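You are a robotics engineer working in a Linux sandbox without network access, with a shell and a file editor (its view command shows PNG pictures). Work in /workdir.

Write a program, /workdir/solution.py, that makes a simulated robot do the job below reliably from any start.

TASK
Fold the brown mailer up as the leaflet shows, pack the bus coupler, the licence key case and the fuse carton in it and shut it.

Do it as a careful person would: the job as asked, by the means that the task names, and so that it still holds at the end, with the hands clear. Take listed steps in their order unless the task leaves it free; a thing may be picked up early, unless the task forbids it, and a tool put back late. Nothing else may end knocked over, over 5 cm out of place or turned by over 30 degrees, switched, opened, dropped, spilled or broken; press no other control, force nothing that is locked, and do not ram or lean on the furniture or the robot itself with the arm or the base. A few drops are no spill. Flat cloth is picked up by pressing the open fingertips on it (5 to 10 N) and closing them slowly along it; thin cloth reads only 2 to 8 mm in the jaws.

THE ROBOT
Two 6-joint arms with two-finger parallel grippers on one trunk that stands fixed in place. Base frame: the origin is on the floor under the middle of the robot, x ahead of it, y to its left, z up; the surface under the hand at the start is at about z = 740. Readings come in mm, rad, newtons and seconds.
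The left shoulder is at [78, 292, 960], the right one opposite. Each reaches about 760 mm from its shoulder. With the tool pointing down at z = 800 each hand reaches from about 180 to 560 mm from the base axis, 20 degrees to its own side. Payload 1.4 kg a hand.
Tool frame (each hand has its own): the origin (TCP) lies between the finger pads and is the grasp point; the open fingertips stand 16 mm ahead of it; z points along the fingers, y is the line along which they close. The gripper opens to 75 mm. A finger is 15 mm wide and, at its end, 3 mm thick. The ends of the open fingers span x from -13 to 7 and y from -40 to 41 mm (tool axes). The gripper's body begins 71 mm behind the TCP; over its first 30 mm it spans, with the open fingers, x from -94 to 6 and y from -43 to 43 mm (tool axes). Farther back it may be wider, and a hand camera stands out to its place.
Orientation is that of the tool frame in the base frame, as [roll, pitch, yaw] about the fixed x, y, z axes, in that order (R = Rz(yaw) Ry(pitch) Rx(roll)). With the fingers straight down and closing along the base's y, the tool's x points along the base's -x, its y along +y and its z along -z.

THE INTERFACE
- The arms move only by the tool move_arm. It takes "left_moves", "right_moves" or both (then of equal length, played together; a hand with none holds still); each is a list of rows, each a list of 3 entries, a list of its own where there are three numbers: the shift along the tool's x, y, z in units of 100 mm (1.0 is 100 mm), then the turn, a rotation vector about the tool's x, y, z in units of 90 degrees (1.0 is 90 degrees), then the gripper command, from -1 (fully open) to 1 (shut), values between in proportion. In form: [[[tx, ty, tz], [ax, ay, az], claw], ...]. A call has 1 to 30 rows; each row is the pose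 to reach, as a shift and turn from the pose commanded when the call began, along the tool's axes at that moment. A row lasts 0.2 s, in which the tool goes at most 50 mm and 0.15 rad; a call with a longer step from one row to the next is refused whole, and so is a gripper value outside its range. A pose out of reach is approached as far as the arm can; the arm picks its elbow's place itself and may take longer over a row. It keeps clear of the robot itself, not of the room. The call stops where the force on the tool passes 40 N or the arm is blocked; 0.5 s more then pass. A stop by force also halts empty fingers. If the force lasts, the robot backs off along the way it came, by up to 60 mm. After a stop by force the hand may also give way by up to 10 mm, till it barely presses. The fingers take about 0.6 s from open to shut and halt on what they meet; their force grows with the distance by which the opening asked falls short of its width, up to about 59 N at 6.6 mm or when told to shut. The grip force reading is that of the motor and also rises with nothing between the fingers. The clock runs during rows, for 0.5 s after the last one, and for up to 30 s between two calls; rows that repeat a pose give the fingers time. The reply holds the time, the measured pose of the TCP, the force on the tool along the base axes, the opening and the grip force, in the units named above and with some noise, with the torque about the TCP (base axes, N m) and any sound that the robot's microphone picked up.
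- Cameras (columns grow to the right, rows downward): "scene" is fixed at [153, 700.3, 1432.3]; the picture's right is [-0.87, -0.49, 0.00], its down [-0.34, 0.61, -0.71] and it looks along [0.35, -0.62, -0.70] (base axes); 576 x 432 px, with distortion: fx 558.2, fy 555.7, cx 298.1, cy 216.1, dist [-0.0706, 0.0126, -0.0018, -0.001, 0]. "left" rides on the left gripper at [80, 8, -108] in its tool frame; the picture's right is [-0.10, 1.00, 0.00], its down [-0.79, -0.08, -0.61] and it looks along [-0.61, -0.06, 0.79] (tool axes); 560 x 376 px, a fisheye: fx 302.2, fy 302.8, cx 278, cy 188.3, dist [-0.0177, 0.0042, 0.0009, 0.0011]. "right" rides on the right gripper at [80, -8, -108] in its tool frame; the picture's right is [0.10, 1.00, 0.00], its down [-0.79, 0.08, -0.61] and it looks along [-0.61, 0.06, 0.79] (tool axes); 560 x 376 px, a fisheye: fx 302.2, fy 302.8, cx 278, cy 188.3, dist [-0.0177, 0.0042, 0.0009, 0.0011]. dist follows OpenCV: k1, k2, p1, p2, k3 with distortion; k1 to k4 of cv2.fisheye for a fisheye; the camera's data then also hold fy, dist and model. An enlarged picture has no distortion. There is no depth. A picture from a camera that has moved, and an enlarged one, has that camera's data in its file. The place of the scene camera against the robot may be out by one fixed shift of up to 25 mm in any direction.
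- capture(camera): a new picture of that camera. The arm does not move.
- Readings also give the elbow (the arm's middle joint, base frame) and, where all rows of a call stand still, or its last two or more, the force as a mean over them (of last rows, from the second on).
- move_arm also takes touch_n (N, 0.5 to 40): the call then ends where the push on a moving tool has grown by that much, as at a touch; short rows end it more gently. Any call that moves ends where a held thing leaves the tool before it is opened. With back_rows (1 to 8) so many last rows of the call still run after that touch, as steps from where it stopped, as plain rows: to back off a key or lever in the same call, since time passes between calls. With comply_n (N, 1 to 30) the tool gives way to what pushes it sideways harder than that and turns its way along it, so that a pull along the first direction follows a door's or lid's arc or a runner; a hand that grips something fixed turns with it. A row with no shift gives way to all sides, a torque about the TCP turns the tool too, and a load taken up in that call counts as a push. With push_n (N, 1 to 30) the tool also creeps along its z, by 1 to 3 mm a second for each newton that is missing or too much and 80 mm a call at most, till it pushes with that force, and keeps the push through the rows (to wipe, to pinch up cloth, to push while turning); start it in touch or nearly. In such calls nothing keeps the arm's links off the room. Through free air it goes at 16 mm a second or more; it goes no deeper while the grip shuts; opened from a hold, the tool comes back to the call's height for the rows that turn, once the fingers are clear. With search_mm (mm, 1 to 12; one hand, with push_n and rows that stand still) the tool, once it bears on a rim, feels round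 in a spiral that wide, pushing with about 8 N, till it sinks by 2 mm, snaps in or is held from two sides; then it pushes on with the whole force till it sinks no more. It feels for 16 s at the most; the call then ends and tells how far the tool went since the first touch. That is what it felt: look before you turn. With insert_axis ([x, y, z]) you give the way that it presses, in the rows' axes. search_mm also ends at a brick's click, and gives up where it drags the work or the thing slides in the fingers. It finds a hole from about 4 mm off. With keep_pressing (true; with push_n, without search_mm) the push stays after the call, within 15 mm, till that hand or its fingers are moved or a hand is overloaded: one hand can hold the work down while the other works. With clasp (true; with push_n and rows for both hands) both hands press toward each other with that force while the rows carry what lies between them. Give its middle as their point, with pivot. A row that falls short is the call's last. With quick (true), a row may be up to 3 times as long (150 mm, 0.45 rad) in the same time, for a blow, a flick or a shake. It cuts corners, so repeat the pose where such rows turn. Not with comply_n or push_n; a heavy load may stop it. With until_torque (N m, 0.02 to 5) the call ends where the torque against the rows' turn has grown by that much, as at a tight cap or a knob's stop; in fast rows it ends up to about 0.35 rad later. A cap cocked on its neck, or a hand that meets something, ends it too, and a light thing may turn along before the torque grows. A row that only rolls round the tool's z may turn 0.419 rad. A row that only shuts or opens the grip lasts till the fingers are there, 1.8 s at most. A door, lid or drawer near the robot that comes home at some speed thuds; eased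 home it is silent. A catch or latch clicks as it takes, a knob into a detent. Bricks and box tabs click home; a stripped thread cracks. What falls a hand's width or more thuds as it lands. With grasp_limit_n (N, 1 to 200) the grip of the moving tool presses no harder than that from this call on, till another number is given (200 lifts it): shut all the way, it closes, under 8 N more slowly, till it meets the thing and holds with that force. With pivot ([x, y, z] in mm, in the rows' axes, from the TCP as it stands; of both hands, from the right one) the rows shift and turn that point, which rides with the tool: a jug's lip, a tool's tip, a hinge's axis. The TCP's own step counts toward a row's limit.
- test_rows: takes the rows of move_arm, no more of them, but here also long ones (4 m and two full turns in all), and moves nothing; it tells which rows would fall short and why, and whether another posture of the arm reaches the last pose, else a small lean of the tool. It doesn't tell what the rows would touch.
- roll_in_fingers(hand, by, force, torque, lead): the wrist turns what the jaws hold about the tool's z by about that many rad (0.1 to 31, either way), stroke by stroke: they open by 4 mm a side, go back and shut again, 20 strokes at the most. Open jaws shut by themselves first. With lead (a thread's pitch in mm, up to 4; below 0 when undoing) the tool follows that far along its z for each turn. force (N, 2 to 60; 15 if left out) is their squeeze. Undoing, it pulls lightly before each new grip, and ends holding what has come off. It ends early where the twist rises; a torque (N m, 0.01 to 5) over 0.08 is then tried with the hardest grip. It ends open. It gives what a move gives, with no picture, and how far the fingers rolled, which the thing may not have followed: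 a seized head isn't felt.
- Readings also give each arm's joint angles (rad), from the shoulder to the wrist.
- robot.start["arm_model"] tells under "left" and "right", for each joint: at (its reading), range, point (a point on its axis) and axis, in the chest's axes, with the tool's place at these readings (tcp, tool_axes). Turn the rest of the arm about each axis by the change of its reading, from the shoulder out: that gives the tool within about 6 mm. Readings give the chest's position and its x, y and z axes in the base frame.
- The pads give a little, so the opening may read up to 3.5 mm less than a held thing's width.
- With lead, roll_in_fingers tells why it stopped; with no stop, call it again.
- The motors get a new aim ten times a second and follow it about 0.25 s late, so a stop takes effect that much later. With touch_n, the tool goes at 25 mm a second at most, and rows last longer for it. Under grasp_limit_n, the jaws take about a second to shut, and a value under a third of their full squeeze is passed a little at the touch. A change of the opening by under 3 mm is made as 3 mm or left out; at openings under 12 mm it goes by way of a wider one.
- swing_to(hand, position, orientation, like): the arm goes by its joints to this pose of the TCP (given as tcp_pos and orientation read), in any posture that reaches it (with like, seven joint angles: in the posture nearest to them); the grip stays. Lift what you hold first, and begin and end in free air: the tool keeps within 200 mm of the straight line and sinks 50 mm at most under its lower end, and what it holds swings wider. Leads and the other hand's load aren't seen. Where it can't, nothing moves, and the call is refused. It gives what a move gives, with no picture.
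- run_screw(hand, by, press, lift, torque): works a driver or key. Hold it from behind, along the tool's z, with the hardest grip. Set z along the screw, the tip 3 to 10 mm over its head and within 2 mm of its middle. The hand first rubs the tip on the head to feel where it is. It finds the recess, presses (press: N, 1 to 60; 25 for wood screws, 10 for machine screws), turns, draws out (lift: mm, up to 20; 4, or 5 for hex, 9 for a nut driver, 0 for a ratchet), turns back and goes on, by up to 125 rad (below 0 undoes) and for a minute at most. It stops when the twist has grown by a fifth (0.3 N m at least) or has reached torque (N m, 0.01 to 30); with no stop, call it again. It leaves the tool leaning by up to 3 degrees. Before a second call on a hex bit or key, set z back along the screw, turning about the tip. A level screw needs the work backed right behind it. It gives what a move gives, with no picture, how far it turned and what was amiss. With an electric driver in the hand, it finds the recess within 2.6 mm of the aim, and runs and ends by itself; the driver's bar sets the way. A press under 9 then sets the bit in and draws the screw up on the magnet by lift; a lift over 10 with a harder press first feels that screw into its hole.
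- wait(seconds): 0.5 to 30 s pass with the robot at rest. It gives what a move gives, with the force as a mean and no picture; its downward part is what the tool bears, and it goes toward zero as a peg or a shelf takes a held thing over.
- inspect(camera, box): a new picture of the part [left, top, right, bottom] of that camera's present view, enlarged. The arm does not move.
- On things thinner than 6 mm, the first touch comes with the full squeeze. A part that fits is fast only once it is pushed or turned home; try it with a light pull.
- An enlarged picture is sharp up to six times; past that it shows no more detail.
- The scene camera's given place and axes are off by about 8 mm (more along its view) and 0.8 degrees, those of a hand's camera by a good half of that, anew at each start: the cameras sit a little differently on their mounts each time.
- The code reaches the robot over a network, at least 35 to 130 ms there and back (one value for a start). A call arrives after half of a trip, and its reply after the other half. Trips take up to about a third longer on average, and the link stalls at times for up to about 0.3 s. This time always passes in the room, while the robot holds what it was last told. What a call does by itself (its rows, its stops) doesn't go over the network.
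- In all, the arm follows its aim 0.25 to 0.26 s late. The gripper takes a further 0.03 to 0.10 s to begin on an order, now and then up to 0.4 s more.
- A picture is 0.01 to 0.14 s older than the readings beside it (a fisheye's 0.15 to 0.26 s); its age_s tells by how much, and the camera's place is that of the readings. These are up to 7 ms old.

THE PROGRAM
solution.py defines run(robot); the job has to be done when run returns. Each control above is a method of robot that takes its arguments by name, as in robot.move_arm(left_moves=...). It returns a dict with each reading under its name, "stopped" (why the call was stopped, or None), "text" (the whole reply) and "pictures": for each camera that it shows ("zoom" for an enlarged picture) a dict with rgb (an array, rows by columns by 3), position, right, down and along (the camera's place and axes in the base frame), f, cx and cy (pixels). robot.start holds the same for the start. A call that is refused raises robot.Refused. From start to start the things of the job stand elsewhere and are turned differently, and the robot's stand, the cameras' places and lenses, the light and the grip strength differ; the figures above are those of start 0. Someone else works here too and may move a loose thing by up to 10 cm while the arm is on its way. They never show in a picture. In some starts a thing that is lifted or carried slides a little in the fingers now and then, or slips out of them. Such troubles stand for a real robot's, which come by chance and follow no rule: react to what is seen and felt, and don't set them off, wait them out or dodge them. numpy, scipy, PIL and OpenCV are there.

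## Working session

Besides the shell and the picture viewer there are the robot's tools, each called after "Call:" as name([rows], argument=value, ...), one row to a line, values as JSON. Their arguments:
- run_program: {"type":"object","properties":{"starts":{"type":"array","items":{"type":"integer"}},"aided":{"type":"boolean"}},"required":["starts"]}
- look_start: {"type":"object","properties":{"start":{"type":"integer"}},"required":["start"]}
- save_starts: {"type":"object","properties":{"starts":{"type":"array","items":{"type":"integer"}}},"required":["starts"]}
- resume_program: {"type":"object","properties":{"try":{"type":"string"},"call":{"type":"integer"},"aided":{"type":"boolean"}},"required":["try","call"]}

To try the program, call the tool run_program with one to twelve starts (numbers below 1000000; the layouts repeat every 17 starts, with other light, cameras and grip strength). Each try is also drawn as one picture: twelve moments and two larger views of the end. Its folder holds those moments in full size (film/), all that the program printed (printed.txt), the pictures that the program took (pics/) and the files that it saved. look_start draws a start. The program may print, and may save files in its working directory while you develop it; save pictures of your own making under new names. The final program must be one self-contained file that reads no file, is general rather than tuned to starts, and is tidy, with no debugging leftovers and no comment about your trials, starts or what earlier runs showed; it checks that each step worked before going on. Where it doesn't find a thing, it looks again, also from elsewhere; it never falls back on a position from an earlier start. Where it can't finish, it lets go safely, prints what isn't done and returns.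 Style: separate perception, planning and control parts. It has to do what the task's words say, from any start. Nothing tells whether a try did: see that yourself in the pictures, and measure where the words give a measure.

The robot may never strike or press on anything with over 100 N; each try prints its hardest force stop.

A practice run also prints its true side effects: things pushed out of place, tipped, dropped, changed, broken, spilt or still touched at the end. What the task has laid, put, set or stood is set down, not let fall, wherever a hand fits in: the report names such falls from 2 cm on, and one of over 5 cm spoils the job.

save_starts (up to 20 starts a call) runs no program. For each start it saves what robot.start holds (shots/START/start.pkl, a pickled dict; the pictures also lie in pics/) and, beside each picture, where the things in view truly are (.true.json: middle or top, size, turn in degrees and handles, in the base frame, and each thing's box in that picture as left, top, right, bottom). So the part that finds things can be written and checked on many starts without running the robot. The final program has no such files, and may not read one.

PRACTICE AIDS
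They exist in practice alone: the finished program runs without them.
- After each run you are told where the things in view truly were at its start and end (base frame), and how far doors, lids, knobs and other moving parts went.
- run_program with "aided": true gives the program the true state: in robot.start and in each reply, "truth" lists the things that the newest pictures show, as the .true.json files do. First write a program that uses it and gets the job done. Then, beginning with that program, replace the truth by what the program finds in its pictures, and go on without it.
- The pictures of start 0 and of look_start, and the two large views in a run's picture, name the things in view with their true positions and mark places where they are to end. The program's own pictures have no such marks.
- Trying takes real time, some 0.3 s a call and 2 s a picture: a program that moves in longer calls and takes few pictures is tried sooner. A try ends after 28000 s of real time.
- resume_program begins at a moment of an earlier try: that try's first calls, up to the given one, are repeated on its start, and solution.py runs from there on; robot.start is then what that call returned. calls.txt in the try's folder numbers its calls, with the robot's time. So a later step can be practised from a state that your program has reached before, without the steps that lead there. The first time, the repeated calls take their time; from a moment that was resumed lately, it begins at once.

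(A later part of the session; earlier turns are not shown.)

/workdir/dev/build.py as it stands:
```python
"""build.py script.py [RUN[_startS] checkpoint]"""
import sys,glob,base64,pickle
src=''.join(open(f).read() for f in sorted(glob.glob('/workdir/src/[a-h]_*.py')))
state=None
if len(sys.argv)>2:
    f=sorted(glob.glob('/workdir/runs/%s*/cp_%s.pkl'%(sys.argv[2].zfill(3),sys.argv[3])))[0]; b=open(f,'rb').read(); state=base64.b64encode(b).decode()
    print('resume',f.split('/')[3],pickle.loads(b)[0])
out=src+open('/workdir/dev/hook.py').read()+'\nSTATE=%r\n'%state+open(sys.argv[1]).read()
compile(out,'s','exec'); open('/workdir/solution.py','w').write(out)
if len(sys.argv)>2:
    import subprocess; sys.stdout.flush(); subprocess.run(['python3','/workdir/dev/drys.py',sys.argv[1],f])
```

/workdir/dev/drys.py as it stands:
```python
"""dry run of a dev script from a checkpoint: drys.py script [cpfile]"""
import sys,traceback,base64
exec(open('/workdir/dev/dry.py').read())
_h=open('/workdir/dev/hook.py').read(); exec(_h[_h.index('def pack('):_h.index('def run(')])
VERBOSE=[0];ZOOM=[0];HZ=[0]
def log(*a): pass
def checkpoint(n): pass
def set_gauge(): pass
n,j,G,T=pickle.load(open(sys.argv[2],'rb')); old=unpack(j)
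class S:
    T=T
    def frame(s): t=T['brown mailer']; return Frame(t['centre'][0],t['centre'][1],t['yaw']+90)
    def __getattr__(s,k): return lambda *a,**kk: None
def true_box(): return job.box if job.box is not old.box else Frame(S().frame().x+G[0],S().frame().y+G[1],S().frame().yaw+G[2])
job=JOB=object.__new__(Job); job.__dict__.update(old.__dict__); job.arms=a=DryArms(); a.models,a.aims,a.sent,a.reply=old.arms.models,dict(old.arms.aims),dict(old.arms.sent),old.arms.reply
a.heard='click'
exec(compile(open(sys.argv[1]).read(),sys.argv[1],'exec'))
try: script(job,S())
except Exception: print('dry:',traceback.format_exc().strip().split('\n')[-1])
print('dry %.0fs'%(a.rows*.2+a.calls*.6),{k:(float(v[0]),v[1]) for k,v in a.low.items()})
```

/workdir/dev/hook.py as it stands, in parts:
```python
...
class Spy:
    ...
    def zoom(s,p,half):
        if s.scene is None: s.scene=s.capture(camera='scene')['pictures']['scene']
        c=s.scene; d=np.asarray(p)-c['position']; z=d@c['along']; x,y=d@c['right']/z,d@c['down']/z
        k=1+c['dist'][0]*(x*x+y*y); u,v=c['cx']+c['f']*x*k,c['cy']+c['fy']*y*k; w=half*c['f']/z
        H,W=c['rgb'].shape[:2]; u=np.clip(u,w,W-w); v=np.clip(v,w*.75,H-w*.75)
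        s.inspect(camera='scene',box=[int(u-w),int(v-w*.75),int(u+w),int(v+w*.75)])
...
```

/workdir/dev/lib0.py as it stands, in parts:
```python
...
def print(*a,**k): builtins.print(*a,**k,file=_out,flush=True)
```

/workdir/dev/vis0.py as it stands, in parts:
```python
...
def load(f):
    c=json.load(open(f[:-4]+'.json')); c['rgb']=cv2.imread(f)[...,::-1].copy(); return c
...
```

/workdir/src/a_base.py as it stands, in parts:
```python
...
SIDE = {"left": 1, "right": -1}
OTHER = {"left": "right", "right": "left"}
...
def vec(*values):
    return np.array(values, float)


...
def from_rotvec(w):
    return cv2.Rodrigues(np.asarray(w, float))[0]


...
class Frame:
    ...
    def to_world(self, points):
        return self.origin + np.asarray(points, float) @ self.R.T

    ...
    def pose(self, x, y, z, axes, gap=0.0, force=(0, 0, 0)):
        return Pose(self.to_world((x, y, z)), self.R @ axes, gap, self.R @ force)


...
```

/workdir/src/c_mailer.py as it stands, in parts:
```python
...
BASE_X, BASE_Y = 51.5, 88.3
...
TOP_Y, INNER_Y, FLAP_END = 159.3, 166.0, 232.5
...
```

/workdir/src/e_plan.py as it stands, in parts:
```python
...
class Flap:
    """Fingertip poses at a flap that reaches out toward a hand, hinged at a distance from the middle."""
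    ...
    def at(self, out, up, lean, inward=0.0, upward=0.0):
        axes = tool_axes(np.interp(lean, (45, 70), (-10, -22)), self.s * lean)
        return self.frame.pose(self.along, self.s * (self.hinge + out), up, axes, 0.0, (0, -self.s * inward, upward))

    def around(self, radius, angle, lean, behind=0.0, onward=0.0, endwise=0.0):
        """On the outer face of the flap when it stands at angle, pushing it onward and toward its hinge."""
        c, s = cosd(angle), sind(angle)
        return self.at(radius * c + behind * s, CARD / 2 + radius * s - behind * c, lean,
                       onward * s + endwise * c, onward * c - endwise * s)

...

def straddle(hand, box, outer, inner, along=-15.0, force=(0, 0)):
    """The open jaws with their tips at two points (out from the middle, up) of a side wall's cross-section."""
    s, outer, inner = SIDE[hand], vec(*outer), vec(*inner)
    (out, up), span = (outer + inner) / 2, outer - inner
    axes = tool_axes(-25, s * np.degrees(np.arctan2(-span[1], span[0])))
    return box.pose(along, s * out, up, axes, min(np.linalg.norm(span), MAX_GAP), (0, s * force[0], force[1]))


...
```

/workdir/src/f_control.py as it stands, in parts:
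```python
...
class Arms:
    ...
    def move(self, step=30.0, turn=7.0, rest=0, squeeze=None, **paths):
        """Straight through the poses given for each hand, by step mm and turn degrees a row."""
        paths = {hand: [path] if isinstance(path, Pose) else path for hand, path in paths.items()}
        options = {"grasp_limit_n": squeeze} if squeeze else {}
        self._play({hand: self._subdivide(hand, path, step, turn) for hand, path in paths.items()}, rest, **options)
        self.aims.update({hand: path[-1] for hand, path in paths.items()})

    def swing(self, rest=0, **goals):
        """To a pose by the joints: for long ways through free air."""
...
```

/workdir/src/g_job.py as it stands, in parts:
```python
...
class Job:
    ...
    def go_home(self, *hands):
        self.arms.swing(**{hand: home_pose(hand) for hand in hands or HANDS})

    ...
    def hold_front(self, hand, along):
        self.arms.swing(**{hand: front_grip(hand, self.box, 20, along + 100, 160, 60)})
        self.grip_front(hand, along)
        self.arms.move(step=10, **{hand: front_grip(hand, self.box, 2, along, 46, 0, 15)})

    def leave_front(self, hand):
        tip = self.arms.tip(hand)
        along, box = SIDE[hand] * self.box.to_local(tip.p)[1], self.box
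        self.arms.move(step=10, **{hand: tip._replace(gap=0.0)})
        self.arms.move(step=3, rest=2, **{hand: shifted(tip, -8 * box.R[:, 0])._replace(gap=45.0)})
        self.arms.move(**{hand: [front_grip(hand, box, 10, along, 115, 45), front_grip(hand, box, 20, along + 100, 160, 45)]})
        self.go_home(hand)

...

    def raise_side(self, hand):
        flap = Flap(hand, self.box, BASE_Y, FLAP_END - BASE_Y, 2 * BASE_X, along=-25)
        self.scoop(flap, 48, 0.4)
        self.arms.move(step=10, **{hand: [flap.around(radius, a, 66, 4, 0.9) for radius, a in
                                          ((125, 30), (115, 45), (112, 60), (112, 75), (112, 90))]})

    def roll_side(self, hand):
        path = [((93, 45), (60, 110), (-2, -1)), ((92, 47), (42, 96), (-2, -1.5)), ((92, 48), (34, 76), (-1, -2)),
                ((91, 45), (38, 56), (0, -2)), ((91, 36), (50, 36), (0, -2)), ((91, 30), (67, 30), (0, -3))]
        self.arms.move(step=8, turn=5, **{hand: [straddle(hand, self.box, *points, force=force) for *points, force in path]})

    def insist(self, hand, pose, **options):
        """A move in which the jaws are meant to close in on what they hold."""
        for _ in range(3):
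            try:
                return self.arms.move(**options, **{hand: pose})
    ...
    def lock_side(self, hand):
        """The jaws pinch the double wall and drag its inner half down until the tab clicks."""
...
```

Call:
resume_program(try="058_start4", call=152, aided=true)

```text
start 4: the program ran to its end; ended at 436 s after 38 calls; force stops 0; side effects: parcel box front is still touched; picture: runs/060_start4/film.png
truly, at the start (base frame, mm): brown mailer middle [416.0, 20.0, 741.0], turned -101.0 degrees; bus coupler middle [386.0, -275.0, 748.0], turned 7.0 degrees; brown mailer inside top [420.0, 19.0, 743.0], turned -101.0 degrees; licence key case middle [608.0, -228.0, 748.0], turned -155.0 degrees; fuse carton middle [596.0, 397.0, 748.0], turned 22.0 degrees; brown mailer right front ear middle [311.0, -70.0, 741.0], turned to -0.0 degrees (shut 90.0, open 0.0); brown mailer right wall top middle [385.0, -140.0, 741.0], turned to -0.0 degrees (shut 90.0, open 0.0); brown mailer right inner wall middle [378.0, -177.0, 741.0], turned to -0.0 degrees (shut 90.0, open 0.0); brown mailer right outer wall middle [392.0, -102.0, 741.0], turned to -0.0 degrees (shut 90.0, open 0.0); brown mailer left front ear middle [353.0, 142.0, 741.0], turned to -0.0 degrees (shut 90.0, open 0.0); brown mailer front wall middle [331.0, 36.0, 741.0], turned to 0.0 degrees (shut 90.0, open 0.0); brown mailer right back ear middle [479.0, -102.0, 741.0], turned to 0.0 degrees (shut 90.0, open 0.0); brown mailer left outer wall middle [440.0, 141.0, 741.0], turned to -0.0 degrees (shut 90.0, open 0.0); brown mailer left wall top middle [447.0, 180.0, 741.0], turned to -0.0 degrees (shut 90.0, open 0.0); brown mailer back wall middle [502.0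, 3.0, 741.0], turned to -0.0 degrees (shut 90.0, open 0.0); brown mailer left inner wall middle [454.0, 217.0, 741.0], turned to -0.0 degrees (shut 90.0, open 0.0)
truly, at the end (base frame, mm): brown mailer middle [406.0, -2.0, 742.0], turned -90.0 degrees; bus coupler middle [386.0, -275.0, 748.0], turned 7.0 degrees; brown mailer inside top [410.0, -2.0, 743.0], turned -90.0 degrees; licence key case middle [608.0, -228.0, 748.0], turned -155.0 degrees; fuse carton middle [596.0, 397.0, 748.0], turned 22.0 degrees; brown mailer right front ear middle [375.0, -91.0, 776.0], turned to 77.5 degrees (shut 90.0, open 0.0); brown mailer front wall middle [353.0, -1.0, 777.0], turned to 87.7 degrees (shut 90.0, open 0.0); brown mailer right back ear middle [438.0, -92.0, 777.0], turned to 76.8 degrees (shut 90.0, open 0.0); brown mailer right outer wall middle [406.0, -126.0, 742.0], turned to 0.3 degrees (shut 90.0, open 0.0); brown mailer back wall middle [460.0, -2.0, 777.0], turned to 85.5 degrees (shut 90.0, open 0.0); brown mailer right wall top middle [405.0, -165.0, 742.0], turned to -0.1 degrees (shut 90.0, open 0.0); brown mailer right lid wing middle [467.0, -105.0, 861.0], turned to -0.7 degrees (shut 90.0, open 0.0); brown mailer lid middle [467.0, -2.0, 862.0], turned to 0.1 degrees (shut 90.0, open 0.0); brown mailer left front ear middle [376.0, 88.0, 776.0], turned to 77.3 degrees (shut 90.0, open 0.0); brown mailer right inner wall middle [405.0, -202.0, 742.0], turned to -0.1 degrees (shut 90.0, open 0.0); brown mailer left back ear middle [439.0, 89.0, 777.0], turned to 75.4 degrees (shut 90.0, open 0.0)
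truly, parts that move: brown mailer right front ear turns from 90 (shut) to 0 (open) degrees: -0 at the start, -2.2 to 136.5 on the way, 77.5 at the end; brown mailer right wall top turns from 90 (shut) to 0 (open) degrees: -0 at the start, -0.1 to -0 on the way, -0.1 at the end; brown mailer right inner wall turns from 90 (shut) to 0 (open) degrees: -0 at the start, -0.1 to -0 on the way, -0.1 at the end; brown mailer right outer wall turns from 90 (shut) to 0 (open) degrees: -0 at the start, -0 to 0.4 on the way, 0.3 at the end; brown mailer left front ear turns from 90 (shut) to 0 (open) degrees: -0 at the start, -2.2 to 136.1 on the way, 77.3 at the end; brown mailer front wall turns from 90 (shut) to 0 (open) degrees: 0 at the start, 0 to 135.6 on the way, 87.7 at the end; brown mailer right back ear turns from 90 (shut) to 0 (open) degrees: 0 at the start, -23.5 to 135.2 on the way, 76.8 at the end; brown mailer left outer wall turns from 90 (shut) to 0 (open) degrees: -0 at the start, -0 to 0.6 on the way, 0 at the end
```

```bash
cd /workdir; cat > dev/o.sh <<'EOF'
#!/bin/bash
# last run's log, short
cd /workdir; for d in $(ls -d runs/$(ls runs | tail -1 | cut -c1-3)*); do echo $d; cat $d/out.txt | cut -c1-${1:-150} | grep -v ' 23[0-9]\] d'; done
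EOF
chmod +x dev/o.sh; dev/o.sh
```

```text
runs/060_start4
153 r [  87 -177   84] d[-1 -1  2] F[ 0.8  1.3 -0.5] | B=78 F=88 rbe=-10 | [4 0 1] 1
154 r [  89 -128   15] d[ 2 -2  3] F[ 0.8  1.4 -0.7] | B=78 F=88 rbe=-10 | [4 0 1] 1
155 r [ 19 -57  21] d[-7  6  1] F[0.6 0.6 0.4] | B=75 F=88 rbe=135 | [4 0 1] 1
157 r [  33 -106   19] d[ 0 -1  0] F[ 0.5  0.5 -0.2] | B=75 F=88 rbe=77 | [4 0 1] 1
158 r [  -3 -153   52] d[ 1  1 -1] F[-0.3 -1.3  1.6] | B=75 F=88 rbe=77 | [4 0 1] 1
159 r [ -79 -176   83] d[-2  0 -1] F[ 0.3 -0.2  0.5] | B=75 F=88 lbe=-10 rbe=77 | [4 0 1] 1
160 r [ -77 -126   17] d[0 0 3] F[ 1.   2.6 -1.9] | B=75 F=88 lbe=-10 rbe=77 | [4 0 1] 1
161 r [-22 -59  21] d[1 4 5] F[-0.4  1.8 -0.7] | B=74 F=88 rbe=81 rfe=136 | [4 0 1] 1
163 r [ -30 -105   13] d[ 0  0 -2] F[-0.  -0.6  0.9] | B=74 F=88 rbe=77 rfe=78 | [4 0 1] 1
164 r [ -43 -155   62] d[-1  1  0] F[-0.2 -0.7  0.5] | B=74 F=88 rbe=77 rfe=78 | [4 0 1] 1
B=74 F=88 lbe=-10 rbe=77 rfe=78
166 l [-54   2  44] d[ 2 -3  4] F[ 0.2 -0.3 -1.4] g0/2 | B=74 F=87 lbe=-10 rbe=77 rfe=78 | [5 0 2] -0 tilt 1
167 l [-64   5  40] d[ 0  0 -1] F[0.1 0.2 0.4] g45/45 | B=74 F=79 lbe=-10 rbe=77 rfe=78 | [5 0 1] -0
168 l [-71 103 158] d[ 0 -2 -2] F[-0.4  0.7  1.6] g45/45 | B=74 F=79 lbe=-10 rfe=78 | [5 0 1] -0
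== checkpoint rears call 169 t=384 (402.1, -1.4, -0.6 deg) (406.0, -1.0, 0.0 deg) rfe=78
170 r [ -74 -151  161] d[-2 -1  1] F[ 0.2  0.6 -1.2] g60/60 | B=74 F=79 rbe=77 rfe=78 | [4 0 1] 1
171 r [-65 -50  50] d[0 0 4] F[ 0.5  1.4 -2.7] g60/60 | B=74 F=79 rbe=77 rfe=78 | [4 0 1] 1
172 r [-54 -50  48] d[-1  0  2] F[ 0.2  0.9 -1.4] g0/3 | B=74 F=88 rbe=77 rfe=78 | [ 4 -1  2] 1
173 r [-56 -52  46] d[-2 -2  0] F[  0.5   1.4 -15.5] g0/3 | B=74 F=88 rbe=77 rfe=78 | [ 4 -1  2] 1
174 l [ 88 176  83] d[0 0 1] F[ 0.6 -0.7 -0.1] | B=74 F=88 lbe=-10 rbe=77 rfe=78 | [4 0 2] 1
175 l [ 89 126  19] d[1 0 7] F[ 1.9 -2.6 -1.6] | B=74 F=88 lbe=-10 rbe=77 rfe=78 | [4 0 2] 1
176 l [21 57 25] d[-6 -6  3] F[ 1.7 -2.1 -1. ] | B=73 F=88 lbe=132 rbe=77 rfe=78 | [4 0 2] 1
178 l [ 33 104  20] d[ 0 -1  0] F[-0.5  1.   0.3] | B=73 F=88 lbe=75 rbe=77 rfe=78 | [4 0 2] 1
179 l [ -4 154  53] d[-1  0 -1] F[-0.  -0.   0.1] | B=73 F=88 lbe=75 rbe=77 rfe=78 | [4 0 2] 1
180 l [-81 177  83] d[-3  1 -1] F[0.1 0.1 0.2] | B=73 F=88 rbe=77 rfe=78 | [4 0 2] 1
181 l [-78 125  16] d[ 0 -1  2] F[-0.  -0.2 -0.5] | B=73 F=88 lbe=75 rbe=77 rfe=78 | [4 0 2] 1
182 l [-22  59  22] d[ 2 -4  7] F[-0.5 -2.2 -1.1] | B=73 F=88 lbe=75 lfe=136 rbe=77 rfe=78 | [4 0 2] 1
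184 l [-30 104  14] d[ 1 -1 -2] F[-0.4  1.7  1.5] | B=73 F=88 lbe=75 lfe=77 rbe=77 rfe=78 | [4 0 2] 1
185 l [-42 155  57] d[ 0 -1 -4] F[-0.3  2.4  2.1] | B=73 F=88 lbe=75 lfe=77 rbe=77 rfe=78 | [4 0 2] 1
186 l [ 89 148  66] d[0 1 0] F[-0.4 -0.4  0. ] | B=73 F=88 lbe=75 rbe=77 rfe=78 | [4 0 2] 1
187 l [88 62 34] d[-1  0 -2] F[-1.1  1.4  0. ] | B=73 F=88 lbe=75 lfe=77 rbe=77 rfe=78 | [4 0 2] 1
188 l [89 60 39] d[ 1 -2  3] F[ 0.6 -0.3 -0.1] | B=86 F=88 lbe=75 lfe=77 rbe=77 rfe=78 | [4 0 2] 1
189 l [ 88 148  64] d[-1  1 -2] F[ 0.9 -0.5  0. ] | B=86 F=88 lbe=75 rbe=77 rfe=78 | [4 0 2] 1
== checkpoint ears call 190 t=436 (402.1, -2.4, -0.6 deg) (406.0, -2.0, 0.0 deg) B=86 F=88 lbe=75 lfe=77 rbe=77 rfe=78
```

```bash
cd /workdir; cat > dev/s2.py <<'EOF'
def script(job,spy):
    VERBOSE[0]=True
    job.raise_side('left'); job.roll_side('left'); log(job.lock_side('left')); job.go_home('left')
    job.leave_front('right'); job.box=true_box(); checkpoint('left')
    job.hold_front('left',40); job.box=true_box()
    job.raise_side('right'); job.roll_side('right'); log(job.lock_side('right')); job.go_home('right')
    job.leave_front('left'); job.box=true_box(); checkpoint('sides')
EOF
cd dev; python3 build.py s2.py 060 ears
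```

```text
resume 060_start4 190
dry 115s {}
```

Call:
resume_program(try="060_start4", call=190, aided=true)

```text
start 4: the program ran to its end; ended at 556 s after 46 calls; force stops 0; side effects: none; picture: runs/061_start4/film.png
truly, at the start (base frame, mm): brown mailer middle [416.0, 20.0, 741.0], turned -101.0 degrees; bus coupler middle [386.0, -275.0, 748.0], turned 7.0 degrees; brown mailer inside top [420.0, 19.0, 743.0], turned -101.0 degrees; licence key case middle [608.0, -228.0, 748.0], turned -155.0 degrees; fuse carton middle [596.0, 397.0, 748.0], turned 22.0 degrees; brown mailer right front ear middle [311.0, -70.0, 741.0], turned to -0.0 degrees (shut 90.0, open 0.0); brown mailer right wall top middle [385.0, -140.0, 741.0], turned to -0.0 degrees (shut 90.0, open 0.0); brown mailer right inner wall middle [378.0, -177.0, 741.0], turned to -0.0 degrees (shut 90.0, open 0.0); brown mailer right outer wall middle [392.0, -102.0, 741.0], turned to -0.0 degrees (shut 90.0, open 0.0); brown mailer left front ear middle [353.0, 142.0, 741.0], turned to -0.0 degrees (shut 90.0, open 0.0); brown mailer front wall middle [331.0, 36.0, 741.0], turned to 0.0 degrees (shut 90.0, open 0.0); brown mailer right back ear middle [479.0, -102.0, 741.0], turned to 0.0 degrees (shut 90.0, open 0.0); brown mailer left outer wall middle [440.0, 141.0, 741.0], turned to -0.0 degrees (shut 90.0, open 0.0); brown mailer left wall top middle [447.0, 180.0, 741.0], turned to -0.0 degrees (shut 90.0, open 0.0); brown mailer back wall middle [502.0, 3.0, 741.0], turned to -0.0 degrees (shut 90.0, open 0.0); brown mailer left inner wall middle [454.0, 217.0, 741.0], turned to -0.0 degrees (shut 90.0, open 0.0)
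truly, at the end (base frame, mm): brown mailer middle [407.0, -2.0, 741.0], turned -91.0 degrees; bus coupler middle [386.0, -275.0, 748.0], turned 7.0 degrees; brown mailer inside top [411.0, -2.0, 743.0], turned -91.0 degrees; fuse carton middle [596.0, 397.0, 748.0], turned 22.0 degrees; brown mailer right wall top middle [406.0, -136.0, 800.0], turned to 34.3 degrees (shut 90.0, open 0.0); earplugs middle [352.0, -510.0, 762.0], turned -90.0 degrees; brown mailer left wall top middle [409.0, 136.0, 796.0], turned to 34.0 degrees (shut 90.0, open 0.0); brown mailer right inner wall middle [406.0, -105.0, 817.0], turned to 72.3 degrees (shut 90.0, open 0.0); brown mailer left inner wall middle [409.0, 106.0, 816.0], turned to 71.9 degrees (shut 90.0, open 0.0); brown mailer right front ear middle [370.0, -92.0, 779.0], turned to 77.6 degrees (shut 90.0, open 0.0); brown mailer right lid wing middle [484.0, -106.0, 859.0], turned to -0.6 degrees (shut 90.0, open 0.0); brown mailer left front ear middle [372.0, 88.0, 779.0], turned to 77.3 degrees (shut 90.0, open 0.0); brown mailer right outer wall middle [406.0, -113.0, 769.0], turned to 50.2 degrees (shut 90.0, open 0.0); brown mailer left outer wall middle [409.0, 111.0, 767.0], turned to 46.0 degrees (shut 90.0, open 0.0); brown mailer left lid wing middle [486.0, 100.0, 859.0], turned to 1.2 degrees (shut 90.0, open 0.0); brown mailer right back ear middle [444.0, -93.0, 780.0], turned to 76.8 degrees (shut 90.0, open 0.0)
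truly, parts that move: brown mailer right front ear turns from 90 (shut) to 0 (open) degrees: -0 at the start, -1.3 to 136.5 on the way, 77.6 at the end; brown mailer right wall top turns from 90 (shut) to 0 (open) degrees: -0 at the start, -0.1 to 66 on the way, 34.3 at the end; brown mailer right inner wall turns from 90 (shut) to 0 (open) degrees: -0 at the start, -0.1 to 122.3 on the way, 72.3 at the end; brown mailer right outer wall turns from 90 (shut) to 0 (open) degrees: -0 at the start, -0 to 90.4 on the way, 50.2 at the end; brown mailer left front ear turns from 90 (shut) to 0 (open) degrees: -0 at the start, -1.3 to 136.1 on the way, 77.3 at the end; brown mailer front wall turns from 90 (shut) to 0 (open) degrees: 0 at the start, 0 to 88 on the way, 78.8 at the end; brown mailer right back ear turns from 90 (shut) to 0 (open) degrees: 0 at the start, -10 to 135.2 on the way, 76.8 at the end; brown mailer left outer wall turns from 90 (shut) to 0 (open) degrees: -0 at the start, -0 to 90.4 on the way, 46 at the end
```

```bash
cd /workdir; dev/o.sh 170
```

```text
runs/061_start4
191 l [-23 247 101] d[2 0 1] F[-0.1 -0.  -0.4] | B=86 F=88 lfe=77 rbe=77 rfe=78 | [4 0 2] 1
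192 l [-24 243  14] d[ 1 -1  2] F[-0.4  0.1 -0.9] | B=86 F=88 rbe=77 rfe=78 | [4 0 2] 1
193 l [-21 244   0] d[4 0 1] F[-0.4 -0.2 -5.5] | B=86 F=88 rbe=77 rfe=78 | [4 0 2] 1
194 l [-23 236   0] d[2 2 0] F[-0.2 -3.4 -6. ] | B=86 F=88 rbe=77 rfe=78 | [4 0 2] 1
195 l [-30 221  47] d[-5 -7 -2] F[-1.4  1.6  1.4] | B=85 F=88 liw=7 low=13 lwt=8 rbe=77 rfe=78 | [4 0 2] 1
196 l [-27  91 114] d[-2 -2  0] F[-0.2  0.2  0. ] | B=78 F=88 lbe=88 lfe=89 liw=6 low=86 lwt=7 rbe=77 rfe=78 | [4 0 2] 1
197 l [-15  79  30] d[0 0 0] F[-0.4 -0.1 -2.8] g24/24 | B=79 F=88 lbe=89 lfe=89 liw=102 low=89 lwt=61 rbe=77 rfe=78 | [4 0 1] 1
198 l [-16  85  29] d[-1  0 -1] F[-0.4 -0.2 -0.2] g0/8 | B=79 F=88 lbe=90 lfe=90 liw=118 low=90 lwt=62 rbe=77 rfe=78 | [4 0 1] 1
199 l [-17  86  26] d[-2  1 12] F[  3.5  -1.9 -21.4] g0/8 | B=79 F=88 lbe=90 lfe=90 liw=118 low=90 lwt=62 rbe=77 rfe=78 | [4 0 1] 1
200 l [-17  82  27] d[-2 -3 -3] F[-0.1  0.7  0.9] g18/18 | B=79 F=88 lbe=90 lfe=90 liw=114 low=90 lwt=56 rbe=77 rfe=78 | [4 0 2] 1
201 l [-18  86  27] d[-3  1 -3] F[-0.3  0.2  0.5] g0/8 | B=79 F=88 lbe=90 lfe=90 liw=121 low=90 lwt=58 rbe=77 rfe=77 | [4 0 2] 1
202 l [-21  87  22] d[-6  2  8] F[  2.6  -1.5 -27.4] g0/8 | B=79 F=88 lbe=90 lfe=90 liw=119 low=90 lwt=61 rbe=77 rfe=77 | [4 0 1] 1
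203 l [-19  83  25] d[-4 -2 -5] F[0.  1.  1.6] g18/18 | B=79 F=88 lbe=90 lfe=90 liw=117 low=90 lwt=55 rbe=77 rfe=77 | [4 0 2] 1
204 l [-20  84  25] d[-1  1  0] F[-0.1 -0.4 -0.1] g0/8 | B=79 F=88 lbe=90 lfe=90 liw=121 low=90 lwt=58 rbe=77 rfe=77 | [4 0 1] 1
205 l [-19  82  25] d[ 0 -1  0] F[ 0.2  0.1 -0.3] g32/33 | B=79 F=88 lbe=89 lfe=89 liw=111 low=90 lwt=53 rbe=77 rfe=77 | [4 0 2] 1
206 l [-19  85 108] d[-4  0 -2] F[0.2 0.2 0.3] g32/33 | B=79 F=88 lbe=78 lfe=84 liw=72 low=51 lwt=34 rbe=77 rfe=77 | [4 0 2] 1
False
208 r [-55 -49  48] d[2 2 3] F[ 0.1  0.2 -1.1] g0/3 | B=79 F=88 lfe=84 liw=72 rbe=77 rfe=77 | [4 0 2] 1
209 r [-65 -52  44] d[ 0 -1 -1] F[ 0.1 -0.2  0.6] g45/45 | B=79 F=79 lfe=77 liw=72 rbe=77 rfe=77 | [4 0 1] 1
210 r [ -70 -147  159] d[ 1  4 -1] F[-0.3 -0.5  1.3] g45/45 | B=79 F=79 lfe=77 rbe=77 rfe=77 | [4 0 1] 1
== checkpoint left call 211 t=492 (402.1, -2.4, -0.6 deg) (406.0, -2.0, 0.0 deg) lfe=77 liw=72 low=50 lwt=34 rfe=77
212 l [-71 140 161] d[0 0 1] F[-0.1 -0.3 -0.3] g60/60 | B=79 F=79 lbe=77 lfe=77 liw=72 low=50 lwt=34 rfe=77 | [4 0 1] 1
213 l [-67  40  49] d[-1  0  3] F[ 0.3 -0.5 -2. ] g60/60 | B=79 F=79 lbe=77 lfe=77 liw=72 low=50 lwt=34 rbe=77 rfe=77 | [4 0 1] 1
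214 l [-54  40  48] d[-1  0  2] F[ 0.2 -0.5 -1.4] g0/3 | B=78 F=87 lbe=75 lfe=83 liw=72 low=46 lwt=34 rbe=77 rfe=77 | [ 4 -1  2] -0
215 l [-55  42  46] d[-1  2  0] F[ -0.1  -0.9 -15.5] g0/3 | B=78 F=88 lbe=75 lfe=84 liw=72 low=46 lwt=34 rbe=77 rfe=77 | [ 4 -1  2] -0
216 r [ -23 -247  103] d[ 2 -1  3] F[ 0.4  0.5 -2. ] | B=78 F=88 lbe=75 lfe=84 liw=72 low=46 lwt=34 rfe=77 | [4 1 2] 1
217 r [ -25 -245   13] d[0 0 1] F[-0.1  0.1 -0.4] | B=78 F=88 lbe=75 lfe=84 liw=72 low=46 lwt=34 rfe=77 | [4 1 2] 1
218 r [ -21 -244   -1] d[4 1 0] F[-0.1  0.3 -5.4] | B=78 F=88 lbe=75 lfe=84 liw=72 low=46 lwt=34 rfe=77 | [4 1 2] 1
219 r [ -23 -237    0] d[ 2 -2  0] F[-0.   3.5 -6.3] | B=78 F=88 lbe=75 lfe=83 liw=72 low=46 lwt=34 rfe=77 | [4 1 2] 1
220 r [ -30 -225   46] d[-5  3 -3] F[0.9 1.5 0.9] | B=78 F=88 lbe=75 lfe=84 liw=72 low=46 lwt=34 rfe=77 riw=7 row=12 rwt=7 | [4 1 2] 1
221 r [-26 -94 113] d[-1 -2 -1] F[ 0.3  2.3 -1. ] | F=87 lbe=75 lfe=83 liw=72 low=46 lwt=34 rbe=88 rfe=89 riw=6 row=85 rwt=6 | [4 1 1] 1
222 r [-14 -80  33] d[ 1 -1  3] F[ 0.6  0.7 -5.2] g24/24 | F=87 lbe=75 lfe=83 liw=72 low=46 lwt=34 rbe=91 rfe=90 riw=95 row=90 rwt=66 | [4 2 1] 1
223 r [-14 -84  32] d[1 1 2] F[ 0.1 -0.  -1.8] g0/15 | F=87 lbe=75 lfe=83 liw=72 low=46 lwt=34 rbe=90 rfe=89 riw=109 row=90 rwt=63 | [4 2 1] 1
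224 r [-19 -87   7] d[-4 -2 -7] F[-0.8 -0.3 -8.2] g0/9 | F=88 lbe=75 lfe=83 liw=72 low=46 lwt=34 rbe=90 rfe=90 riw=121 row=90 rwt=58 | [4 2 1] 1
225 r [-18 -83  26] d[-3  2 -4] F[-0.6 -1.5  2. ] g18/19 | F=88 lbe=75 lfe=83 liw=72 low=46 lwt=34 rbe=90 rfe=90 riw=117 row=90 rwt=51 | [4 2 2] 1
226 r [-18 -87  26] d[-3 -2 -4] F[-0.5 -0.4  1.3] g0/8 | F=88 lbe=75 lfe=83 liw=72 low=46 lwt=34 rbe=90 rfe=90 riw=122 row=90 rwt=58 | [4 2 2] 1
227 r [-21 -87  20] d[-6 -2  6] F[  3.5   2.2 -26.9] g0/8 | F=88 lbe=75 lfe=83 liw=72 low=46 lwt=34 rbe=90 rfe=90 riw=120 row=90 rwt=59 | [4 2 1] 1
228 r [-21 -82  23] d[-6  3 -7] F[-0.7 -1.3  3.1] g18/18 | F=88 lbe=75 lfe=83 liw=72 low=46 lwt=34 rbe=90 rfe=90 riw=118 row=90 rwt=53 | [4 2 2] 1
229 r [-21 -85  23] d[ 0 -3  0] F[-0.3  0.5  0. ] g0/9 | F=88 lbe=75 lfe=83 liw=72 low=46 lwt=34 rbe=90 rfe=90 riw=122 row=90 rwt=57 | [4 2 2] 1
230 r [-20 -83  23] d[0 0 0] F[-0.2  0.3 -0.2] g32/31 | F=88 lbe=75 lfe=83 liw=72 low=46 lwt=34 rbe=89 rfe=90 riw=113 row=90 rwt=50 | [4 2 2] 1
231 r [-17 -84 107] d[-2  1 -3] F[ 0.  -0.3  1.1] g32/31 | F=88 lbe=75 lfe=83 liw=72 low=46 rbe=77 rfe=84 riw=72 row=51 rwt=34 | [4 2 2] 1
False
233 l [-54  39  49] d[ 1 -3  3] F[ 0.2  0.2 -1. ] g0/3 | B=77 F=87 lbe=75 lfe=83 liw=72 low=46 lwt=34 rfe=84 riw=72 | [5 2 2] 1
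234 l [-63  43  44] d[ 0  1 -2] F[0.2 0.3 0.7] g45/46 | B=77 F=79 lbe=75 lfe=77 liw=72 low=46 lwt=34 rfe=78 riw=72 | [5 2 1] 1
235 l [-70 141 158] d[ 2 -1 -2] F[-0.5  0.6  1.4] g45/46 | B=77 F=79 lbe=75 lfe=77 liw=72 low=46 lwt=34 rfe=78 | [5 2 1] 1
== checkpoint sides call 236 t=556 (403.1, -2.4, -1.6 deg) (407.0, -2.0, -1.0 deg) lfe=77 liw=72 low=46 lwt=34 rfe=78 riw=72 row=50 rwt=34
```

```bash
cd /workdir; for r in 050 051; do cat runs/${r}*/out.txt | cut -c1-175 | tail -22; echo; done; sed -n '/^def script/,$p' runs/051_start4/solution.py | cut -c1-220
```

```text
left_mean force: [0.09, -0.37, 1.33]
left_moment: [0.03, 0.06, 0.02]
left_gripper_width: 8.5
left_grip_force: 41.5
left_joint angles: [0.611, 0.52, 0.0, 2.032, 0.229, 1.78, 0.569]
left_elbow: [184.1, 213.1, 1189.0]
right_tcp_pos: [381.1, -25.0, 767.5]
right_orientation: [2.874, 0.437, 3.032]
right_force: [-0.3, -0.3, 1.7]
right_mean force: [-0.21, -0.31, 0.71]
right_moment: [0.07, -0.04, -0.03]
right_gripper_width: 0.0
right_grip_force: 44.8
right_joint angles: [0.682, 0.578, 0.0, 2.053, 0.014, 1.676, 0.705]
right_elbow: [188.1, -196.0, 1181.1]
left joints allow a turn about the tool's z of: [0.175, -1.396]
chest position: [0.1, -0.1, 959.9]
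chest axes: [[1.0, 0.0, 0.0], [0.0, 1.0, 0.0], [0.0, 0.0, 1.0]]
228 l [-15  85  25] d[0 0 0] F[-0.2  0.3  0.4] g28/28 | B=63 F=70 lbe=89 lfe=89 liw=98 low=89 lwt=64 rbe=74 rfe=82 | [2 7 2] -1
229 l [-17  87 107] d[-2  2 -3] F[-0.6  0.3  1.2] g28/27 | B=64 F=70 lbe=75 lfe=80 liw=65 low=49 lwt=42 rbe=74 rfe=82 | [2 7 1] -0
230 l [-145  326  234] d[-1 -1 -1] F[0.2 0.  1.1] | B=64 F=70 lbe=75 lfe=80 liw=65 low=49 rbe=74 rfe=82 | [2 7 1] -0
== checkpoint left call 232 t=592 (401.1, 1.6, -0.6 deg) (403.0, 9.0, -1.0 deg) B=64 F=70 lbe=75 lfe=80 liw=65 low=49 rbe=74 rfe=82

222 l [13 78 29] d[-2 -7 -1] F[0.2 1.3 1. ] g26/28 | B=63 F=70 lbe=89 lfe=89 liw=88 low=89 lwt=72 rbe=74 rfe=82 | [4 0 1] 1
223 l [13 83 28] d[-2 -2 -2] F[-0.1  0.7  0.9] g19/18 | B=63 F=70 lbe=89 lfe=89 liw=97 low=89 lwt=74 rbe=74 rfe=82 | [4 0 1] 1
224 l [13 82 21] d[-2 -3  1] F[ 1.3  0.3 -3.5] g19/18 | B=63 F=70 lbe=89 lfe=89 liw=98 low=89 lwt=74 rbe=74 rfe=82 | [4 0 1] 1
225 l [12 82 17] d[-3 -3  5] F[ 4.3 -0.5 -8.8] g19/18 | B=63 F=70 lbe=89 lfe=89 liw=98 low=89 lwt=74 rbe=74 rfe=82 | [4 0 1] 1
226 l [12 82 16] d[-3 -3  8] F[  6.3  -1.1 -14.9] g19/18 | B=63 F=70 lbe=89 lfe=89 liw=98 low=89 lwt=74 rbe=74 rfe=82 | [4 0 1] 1
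227 l [11 83 15] d[-4 -2  7] F[  6.4  -1.  -20.7] g19/18 | B=63 F=70 lbe=89 lfe=89 liw=98 low=89 lwt=75 rbe=74 rfe=82 | [ 4 -1  1] 1
230 l [11 83 15] d[-4 -2  7] F[  6.4  -1.  -20.6] g15/16 | B=63 F=70 lbe=89 lfe=90 liw=100 low=90 lwt=73 rbe=74 rfe=82 | [ 4 -1  1] 1
13.1
231 l [14 83 19] d[-1 -2 11] F[0. 0. 0.] g11/8 | B=63 F=70 lbe=90 lfe=90 liw=111 low=90 lwt=69 rbe=74 rfe=82 | [ 6 -1  2] 1 tilt 1 stopped in row 3 (left hand): the held thing
stop stopped in row 3 (left hand): the held thing left the tool; the commanded pose is now the measured one
232 l [11 83 15] d[-4 -2  7] F[  6.4  -1.2 -20.7] g11/12 | B=63 F=70 lbe=90 lfe=91 liw=108 low=90 lwt=69 rbe=74 rfe=82 | [5 0 1] 1
9.1
233 l [11 83 15] d[-4 -2  7] F[  6.5  -1.2 -20.7] g7/9 | B=63 F=70 lbe=90 lfe=90 liw=109 low=90 lwt=71 rbe=74 rfe=82 | [ 5 -1  1] 1
21.5
234 l [12 83 15] d[-3 -2  7] F[  5.9  -1.1 -20. ] g12/12 | B=63 F=70 lbe=90 lfe=90 liw=104 low=90 lwt=75 rbe=74 rfe=82 | [ 5 -1  2] 1
235 l [ 3 86  5] d[-12   1  -3] F[  4.   -0.4 -28.7] g12/12 | B=63 F=69 lbe=89 lfe=89 liw=96 low=89 lwt=83 rbe=74 rfe=82 | [ 4 -2  2] -0 heard: click
236 l [ 3 87  5] d[-12   2  -3] F[  4.1  -0.4 -28.8] g7/9 | B=63 F=69 lbe=89 lfe=89 liw=97 low=89 lwt=83 rbe=74 rfe=82 | [ 4 -2  2] -0
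238 l [12 83 17] d[-3 -2 -3] F[0.  1.  1.6] g7/9 | B=63 F=68 lbe=89 lfe=89 liw=97 low=89 lwt=84 rbe=74 rfe=82 | [ 4 -2  2] 1 tilt 1
239 l [12 84 17] d[-3 -1 -3] F[0.6 0.5 0.7] g30/30 | B=63 F=68 lbe=89 lfe=89 liw=97 low=89 lwt=83 rbe=74 rfe=82 | [ 4 -1  1] 1
== checkpoint left call 239 t=610 (401.1, 1.6, -0.6 deg) (405.0, 1.0, 0.0 deg) B=63 F=68 lbe=89 lfe=89 liw=97 low=89 lwt=83 rbe=74 rfe=82

def script(job,spy):
    VERBOSE[0]=True; arms=job.arms; job.box=true_box(); hand='left'
    def go(pose,**k):
        for _ in range(3):
            try: return arms.move(**k,**{hand:pose})
            except Stopped as e: log('stop',e)
    def P(x,z,g,lean,down=0): return job.box.pose(x,85,z,tool_axes(lean),g,(0,0,-down))
    go([P(0,25,27,-25),P(15,30,26,-40)],step=5,turn=4)
    go(P(15,30,19,-40))
    for z,d in((20,2),(12,3),(8,6),(8,12)):
        go(P(15,z,19,-40,d),step=5)
    spy.zoom(job.box.to_world((0,60,50)),110)
    for g in (15,11,7):
        go(P(15,8,g,-40,12),rest=3); log(arms.reply['left_grip_force'])
    go(P(15,8,12,-40,12),rest=3)
    go(P(15,8,12,-40,24),rest=3,step=5)
    go(P(15,8,7,-40,24),rest=3,step=5)
    spy.zoom(job.box.to_world((0,60,50)),110)
    go(P(15,20,7,-40),step=8); go(P(15,20,30,-40),rest=3)
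    checkpoint('left')
```

```bash
cd /workdir; grep '^2[12][0-9] ' runs/050*/out.txt | cut -c1-165 | head -16; sed -n '/^def script/,$p' runs/050_start4/solution.py | cut -c1-220 | head -12; python3 - <<'EOF'
import pickle,glob
n,j,G,T=pickle.load(open('runs/061_start4/cp_left.pkl','rb'))
for k,t in T.items():
    if 'left' in k: print(k,{a:t[a] for a in ('centre','pivot','now','handles') if a in t})
EOF
```

```text
221 l [-16  79  26] d[-1  0  1] F[ 0.3 -0.1 -3.9] g25/25 | B=63 F=70 lbe=89 lfe=89 liw=88 low=89 lwt=77 rbe=74 rfe=82 | [4 0 1] 1
222 l [-16  82  26] d[-1 -3  1] F[ 0.2  0.2 -1.3] g18/18 | B=63 F=70 lbe=89 lfe=89 liw=94 low=89 lwt=77 rbe=74 rfe=82 | [4 0 1] 1
223 l [-16  83  25] d[-1 -2  0] F[ 0.1  0.1 -1.2] g14/14 | B=63 F=70 lbe=90 lfe=91 liw=104 low=90 lwt=70 rbe=74 rfe=82 | [4 0 1] 1
224 l [-16  85  25] d[-1  0  0] F[0. 0. 0.] g10/10 | B=63 F=70 lbe=89 lfe=89 liw=110 low=90 lwt=69 rbe=74 rfe=82 | [4 0 2] 1 stopped in row 3 (left hand): the held t
225 l [-16  85  25] d[-1  0  0] F[ 0.1  0.1 -1.1] g10/10 | B=63 F=70 lbe=89 lfe=89 liw=110 low=90 lwt=69 rbe=74 rfe=82 | [4 0 1] 1
226 l [-16  85  25] d[-1  0  0] F[ 0.1  0.1 -1.1] g7/8 | B=63 F=70 lbe=89 lfe=89 liw=111 low=90 lwt=69 rbe=74 rfe=82 | [ 3 -1  2] 1
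227 l [-16  85  25] d[-1  0  0] F[ 0.1  0.1 -1.1] g4/8 | B=63 F=70 lbe=89 lfe=89 liw=111 low=90 lwt=69 rbe=74 rfe=82 | [ 3 -1  2] 1
228 l [-15  85  25] d[0 0 0] F[-0.2  0.3  0.4] g28/28 | B=63 F=70 lbe=89 lfe=89 liw=98 low=89 lwt=64 rbe=74 rfe=82 | [2 7 2] -1
229 l [-17  87 107] d[-2  2 -3] F[-0.6  0.3  1.2] g28/27 | B=64 F=70 lbe=75 lfe=80 liw=65 low=49 lwt=42 rbe=74 rfe=82 | [2 7 1] -0
def script(job,spy):
    VERBOSE[0]=True; arms=job.arms; job.box=true_box(); hand='left'
    def go(pose,**k):
        for _ in range(3):
            try: return arms.move(**k,**{hand:pose})
            except Stopped as e: log('stop',e)
    path=[((93, 45), (60, 110), (-2, -1)), ((92, 47), (42, 96), (-2, -1.5)),
                                    ((92, 48), (34, 76), (-1, -2)), ((91, 45), (38, 56), (0, -2)),
                                    ((91, 36), (50, 36), (0, -2)), ((91, 25), (66, 25), (0, -3))]
    go([straddle(hand,job.box,o,i,force=f) for o,i,f in path],step=8,turn=5); checkpoint('half')
    for g in (18,14,10,7,4):
        go(straddle(hand,job.box,(85+g/2,25),(85-g/2,25),force=(0,-1)),rest=3); log(arms.reply['left_grip_force'])
brown mailer left front ear {'centre': [370.0, 88.0, 779.0], 'pivot': [348.0, 83.0, 777.0], 'now': 77.4, 'handles': [[387.0, 92.0, 779.0]]}
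brown mailer left outer wall {'centre': [407.0, 109.0, 769.0], 'pivot': [407.0, 86.0, 741.0], 'now': 49.7}
brown mailer left wall top {'centre': [407.0, 132.0, 799.0], 'pivot': [407.0, 132.0, 796.0], 'now': 34.3}
brown mailer left inner wall {'centre': [407.0, 101.0, 816.0], 'pivot': [407.0, 133.0, 802.0], 'now': 72.2, 'handles': [[406.0, 76.0, 827.0]]}
brown mailer left back ear {'centre': [443.0, 88.0, 779.0], 'pivot': [465.0, 83.0, 777.0], 'now': 77.5, 'handles': [[426.0, 91.0, 779.0]]}
brown mailer left lid wing {'centre': [480.0, 101.0, 860.0], 'pivot': [481.0, 75.0, 859.0], 'now': 1.4, 'handles': [[482.0, 129.0, 868.0]]}
```

```bash
cd /workdir; cat > dev/s2.py <<'EOF'
def script(job,spy):
    arms=job.arms; hand='left'
    job.raise_side(hand); checkpoint('up'); VERBOSE[0]=True
    path = [((93, 45), (60, 110), (-2, -1)), ((92, 47), (42, 96), (-2, -1.5)), ((92, 48), (34, 76), (-1, -2)), ((92,46),(35,66),(0,-2)),
                ((91, 45), (38, 56), (0, -2)),((91,40),(43,45),(0,-2)), ((91, 36), (50, 36), (0, -2)), ((91,30),(58,28),(0,-3)),((91, 22), (66, 22), (0, -3)),((91, 15), (72, 15), (0, -3))]
    for *p,f in path: arms.move(step=8, turn=5, left=straddle(hand, job.box, *p, force=f))
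    spy.zoom(job.box.to_world((0,60,50)),110)
EOF
cd dev; python3 build.py s2.py 060 ears
```

```text
resume 060_start4 190
dry 28s {}
```

Call:
resume_program(try="060_start4", call=190, aided=true)

```text
start 4: the program ran to its end; ended at 467 s after 18 calls; force stops 0; side effects: parcel box front is still touched; parcel box left front ear is still touched; picture: runs/062_start4/film.png
truly, at the start (base frame, mm): brown mailer middle [416.0, 20.0, 741.0], turned -101.0 degrees; bus coupler middle [386.0, -275.0, 748.0], turned 7.0 degrees; brown mailer inside top [420.0, 19.0, 743.0], turned -101.0 degrees; licence key case middle [608.0, -228.0, 748.0], turned -155.0 degrees; fuse carton middle [596.0, 397.0, 748.0], turned 22.0 degrees; brown mailer right front ear middle [311.0, -70.0, 741.0], turned to -0.0 degrees (shut 90.0, open 0.0); brown mailer right wall top middle [385.0, -140.0, 741.0], turned to -0.0 degrees (shut 90.0, open 0.0); brown mailer right inner wall middle [378.0, -177.0, 741.0], turned to -0.0 degrees (shut 90.0, open 0.0); brown mailer right outer wall middle [392.0, -102.0, 741.0], turned to -0.0 degrees (shut 90.0, open 0.0); brown mailer left front ear middle [353.0, 142.0, 741.0], turned to -0.0 degrees (shut 90.0, open 0.0); brown mailer front wall middle [331.0, 36.0, 741.0], turned to 0.0 degrees (shut 90.0, open 0.0); brown mailer right back ear middle [479.0, -102.0, 741.0], turned to 0.0 degrees (shut 90.0, open 0.0); brown mailer left outer wall middle [440.0, 141.0, 741.0], turned to -0.0 degrees (shut 90.0, open 0.0); brown mailer left wall top middle [447.0, 180.0, 741.0], turned to -0.0 degrees (shut 90.0, open 0.0); brown mailer back wall middle [502.0, 3.0, 741.0], turned to -0.0 degrees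 (shut 90.0, open 0.0); brown mailer left inner wall middle [454.0, 217.0, 741.0], turned to -0.0 degrees (shut 90.0, open 0.0)
truly, at the end (base frame, mm): brown mailer middle [406.0, -2.0, 742.0], turned -90.0 degrees; bus coupler middle [386.0, -275.0, 748.0], turned 7.0 degrees; brown mailer inside top [410.0, -2.0, 743.0], turned -90.0 degrees; licence key case middle [608.0, -228.0, 748.0], turned -155.0 degrees; fuse carton middle [596.0, 397.0, 748.0], turned 22.0 degrees; brown mailer left front ear middle [376.0, 86.0, 776.0], turned to 81.8 degrees (shut 90.0, open 0.0); brown mailer right front ear middle [375.0, -92.0, 776.0], turned to 77.4 degrees (shut 90.0, open 0.0); brown mailer left outer wall middle [407.0, 122.0, 742.0], turned to 0.0 degrees (shut 90.0, open 0.0); brown mailer left back ear middle [439.0, 89.0, 777.0], turned to 75.3 degrees (shut 90.0, open 0.0); brown mailer front wall middle [353.0, -2.0, 777.0], turned to 87.7 degrees (shut 90.0, open 0.0); brown mailer left wall top middle [407.0, 161.0, 742.0], turned to -0.0 degrees (shut 90.0, open 0.0); brown mailer right back ear middle [438.0, -92.0, 777.0], turned to 76.7 degrees (shut 90.0, open 0.0); brown mailer right outer wall middle [406.0, -126.0, 742.0], turned to 0.3 degrees (shut 90.0, open 0.0); brown mailer back wall middle [460.0, -2.0, 777.0], turned to 85.5 degrees (shut 90.0, open 0.0); brown mailer left inner wall middle [407.0, 199.0, 742.0], turned to 0.2 degrees (shut 90.0, open 0.0); brown mailer left lid wing middle [467.0, 101.0, 861.0], turned to 1.4 degrees (shut 90.0, open 0.0)
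truly, parts that move: brown mailer right front ear turns from 90 (shut) to 0 (open) degrees: -0 at the start, -0 to 77.5 on the way, 77.4 at the end; brown mailer right wall top turns from 90 (shut) to 0 (open) degrees: -0 at the start, -0.1 to -0 on the way, -0.1 at the end; brown mailer right inner wall turns from 90 (shut) to 0 (open) degrees: -0 at the start, -0.1 to -0 on the way, -0.1 at the end; brown mailer right outer wall turns from 90 (shut) to 0 (open) degrees: -0 at the start, -0 to 0.3 on the way, 0.3 at the end; brown mailer left front ear turns from 90 (shut) to 0 (open) degrees: -0 at the start, -0 to 83.8 on the way, 81.8 at the end; brown mailer front wall turns from 90 (shut) to 0 (open) degrees: 0 at the start, 0 to 87.7 on the way, 87.7 at the end; brown mailer right back ear turns from 90 (shut) to 0 (open) degrees: 0 at the start, 0 to 76.8 on the way, 76.7 at the end; brown mailer left outer wall turns from 90 (shut) to 0 (open) degrees: -0 at the start, -0 to -0 on the way, 0 at the end
```

```bash
cd /workdir; dev/o.sh 170; ls runs/062*/pics
```

```text
runs/062_start4
== checkpoint up call 196 t=452 (402.1, -2.4, -0.6 deg) (406.0, -2.0, 0.0 deg) B=86 F=88 lbe=75 lfe=77 rbe=77 rfe=78
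197 l [-19  74  79] d[-4 -2  1] F[ 1.  -2.  -0.9] g73/73 | B=86 F=88 lbe=75 lfe=84 rbe=77 rfe=78 | [4 0 2] 1
198 l [-22  65  67] d[-7 -2 -5] F[-0.1  0.2  0.1] g70/70 | B=86 F=88 lbe=75 lfe=83 rbe=77 rfe=78 | [4 0 2] 1
199 l [-22  63  57] d[-7  0 -5] F[ 0.1  0.2 -0.5] g64/66 | B=86 F=88 lbe=75 lfe=77 rbe=77 rfe=78 | [4 0 2] 1
200 l [-23  69  50] d[-8  5 -6] F[ 0.5 -0.3 -1.4] g60/60 | B=86 F=88 lbe=75 lfe=77 rbe=77 rfe=78 | [4 0 2] 1
201 l [-21  70  47] d[-6  5 -4] F[ 0.6 -0.6 -2.1] g54/54 | B=86 F=88 lbe=75 lfe=77 rbe=77 rfe=78 | [4 0 2] 1
202 l [-22  72  39] d[-7  5 -4] F[ 0.3  0.  -1.5] g48/47 | B=86 F=88 lbe=75 lfe=77 rbe=77 rfe=78 | [4 0 2] 1
203 l [-21  74  32] d[-6  4 -4] F[ 0.   0.1 -0.7] g41/41 | B=86 F=88 lbe=75 lfe=79 rbe=77 rfe=78 | [4 0 2] 1
204 l [-24  80  22] d[-9  5 -7] F[ 0.1  0.2 -0.5] g33/33 | B=86 F=88 lbe=75 lfe=80 rbe=77 rfe=78 | [4 0 2] 1
205 l [-21  81  15] d[-6  3 -7] F[-0.5  0.  -0.1] g25/25 | B=86 F=88 lbe=75 lfe=82 rbe=77 rfe=78 | [4 0 2] 1
206 l [-20  84  12] d[-5  3 -3] F[ 0.1 -0.1 -2.3] g19/19 | B=86 F=88 lbe=75 lfe=82 rbe=77 rfe=77 | [4 0 2] 1
255_scene.json
255_scene.png
256_zoom.json
256_zoom.png
```

```bash
cd /workdir; python3 - <<'EOF'
s=open('src/g_job.py').read()
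a=s.index('    def raise_side(self, hand):'); b=s.index('    def roll_side(')
s=s[:a]+'''    def raise_side(self, hand):
        """The other hand, which holds the front wall, tilts the mailer so that the fingertips get under the flap."""
        arms, holder = self.arms, OTHER[hand]
        flap = Flap(hand, self.box, BASE_Y, FLAP_END - BASE_Y, 2 * BASE_X, along=-25)
        hold = arms.aims[holder]
        level = hold._replace(force=np.zeros(3))
        arms.swing(**{hand: flap.at(flap.length + 40, 80, 55)})
        arms.move(step=8, turn=2, **{holder: [level, tilted(level, self.box, hand, 8)]})
        arms.move(**{hand: flap.at(flap.length + 20, 10, 66)})
        arms.move(step=15, **{hand: flap.at(flap.length - 24, 10, 66)})
        arms.move(step=8, turn=2, **{holder: [level, hold]})
        arms.move(step=10, **{hand: [flap.around(radius, a, 66, 4, 0.9) for radius, a in
                                     ((122, 15), (120, 30), (115, 45), (112, 60), (112, 75), (112, 90))]})

'''+s[b:]
open('src/g_job.py','w').write(s)
s=open('src/e_plan.py').read()
s=s.replace('''def straddle(''','''def tilted(pose, box, hand, angle):
    """Where a pose goes when the mailer is tilted about the foot of one side, so that this hand's side rises."""
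    turn = from_rotvec(np.radians(angle) * SIDE[hand] * box.R[:, 0])
    foot = box.to_world((0, -SIDE[hand] * BASE_Y, 0))
    return pose._replace(p=foot + turn @ (pose.p - foot) + vec(0, 0, 4), R=turn @ pose.R)


def straddle(''')
open('src/e_plan.py','w').write(s)
EOF
sed -i 's/    job.raise_side(hand); checkpoint(.up.); VERBOSE\[0\]=True/    VERBOSE[0]=True; job.raise_side(hand); checkpoint("up")/' dev/s2.py
cd dev; python3 build.py s2.py 060 ears
```

```text
resume 060_start4 190
dry 27s {}
```

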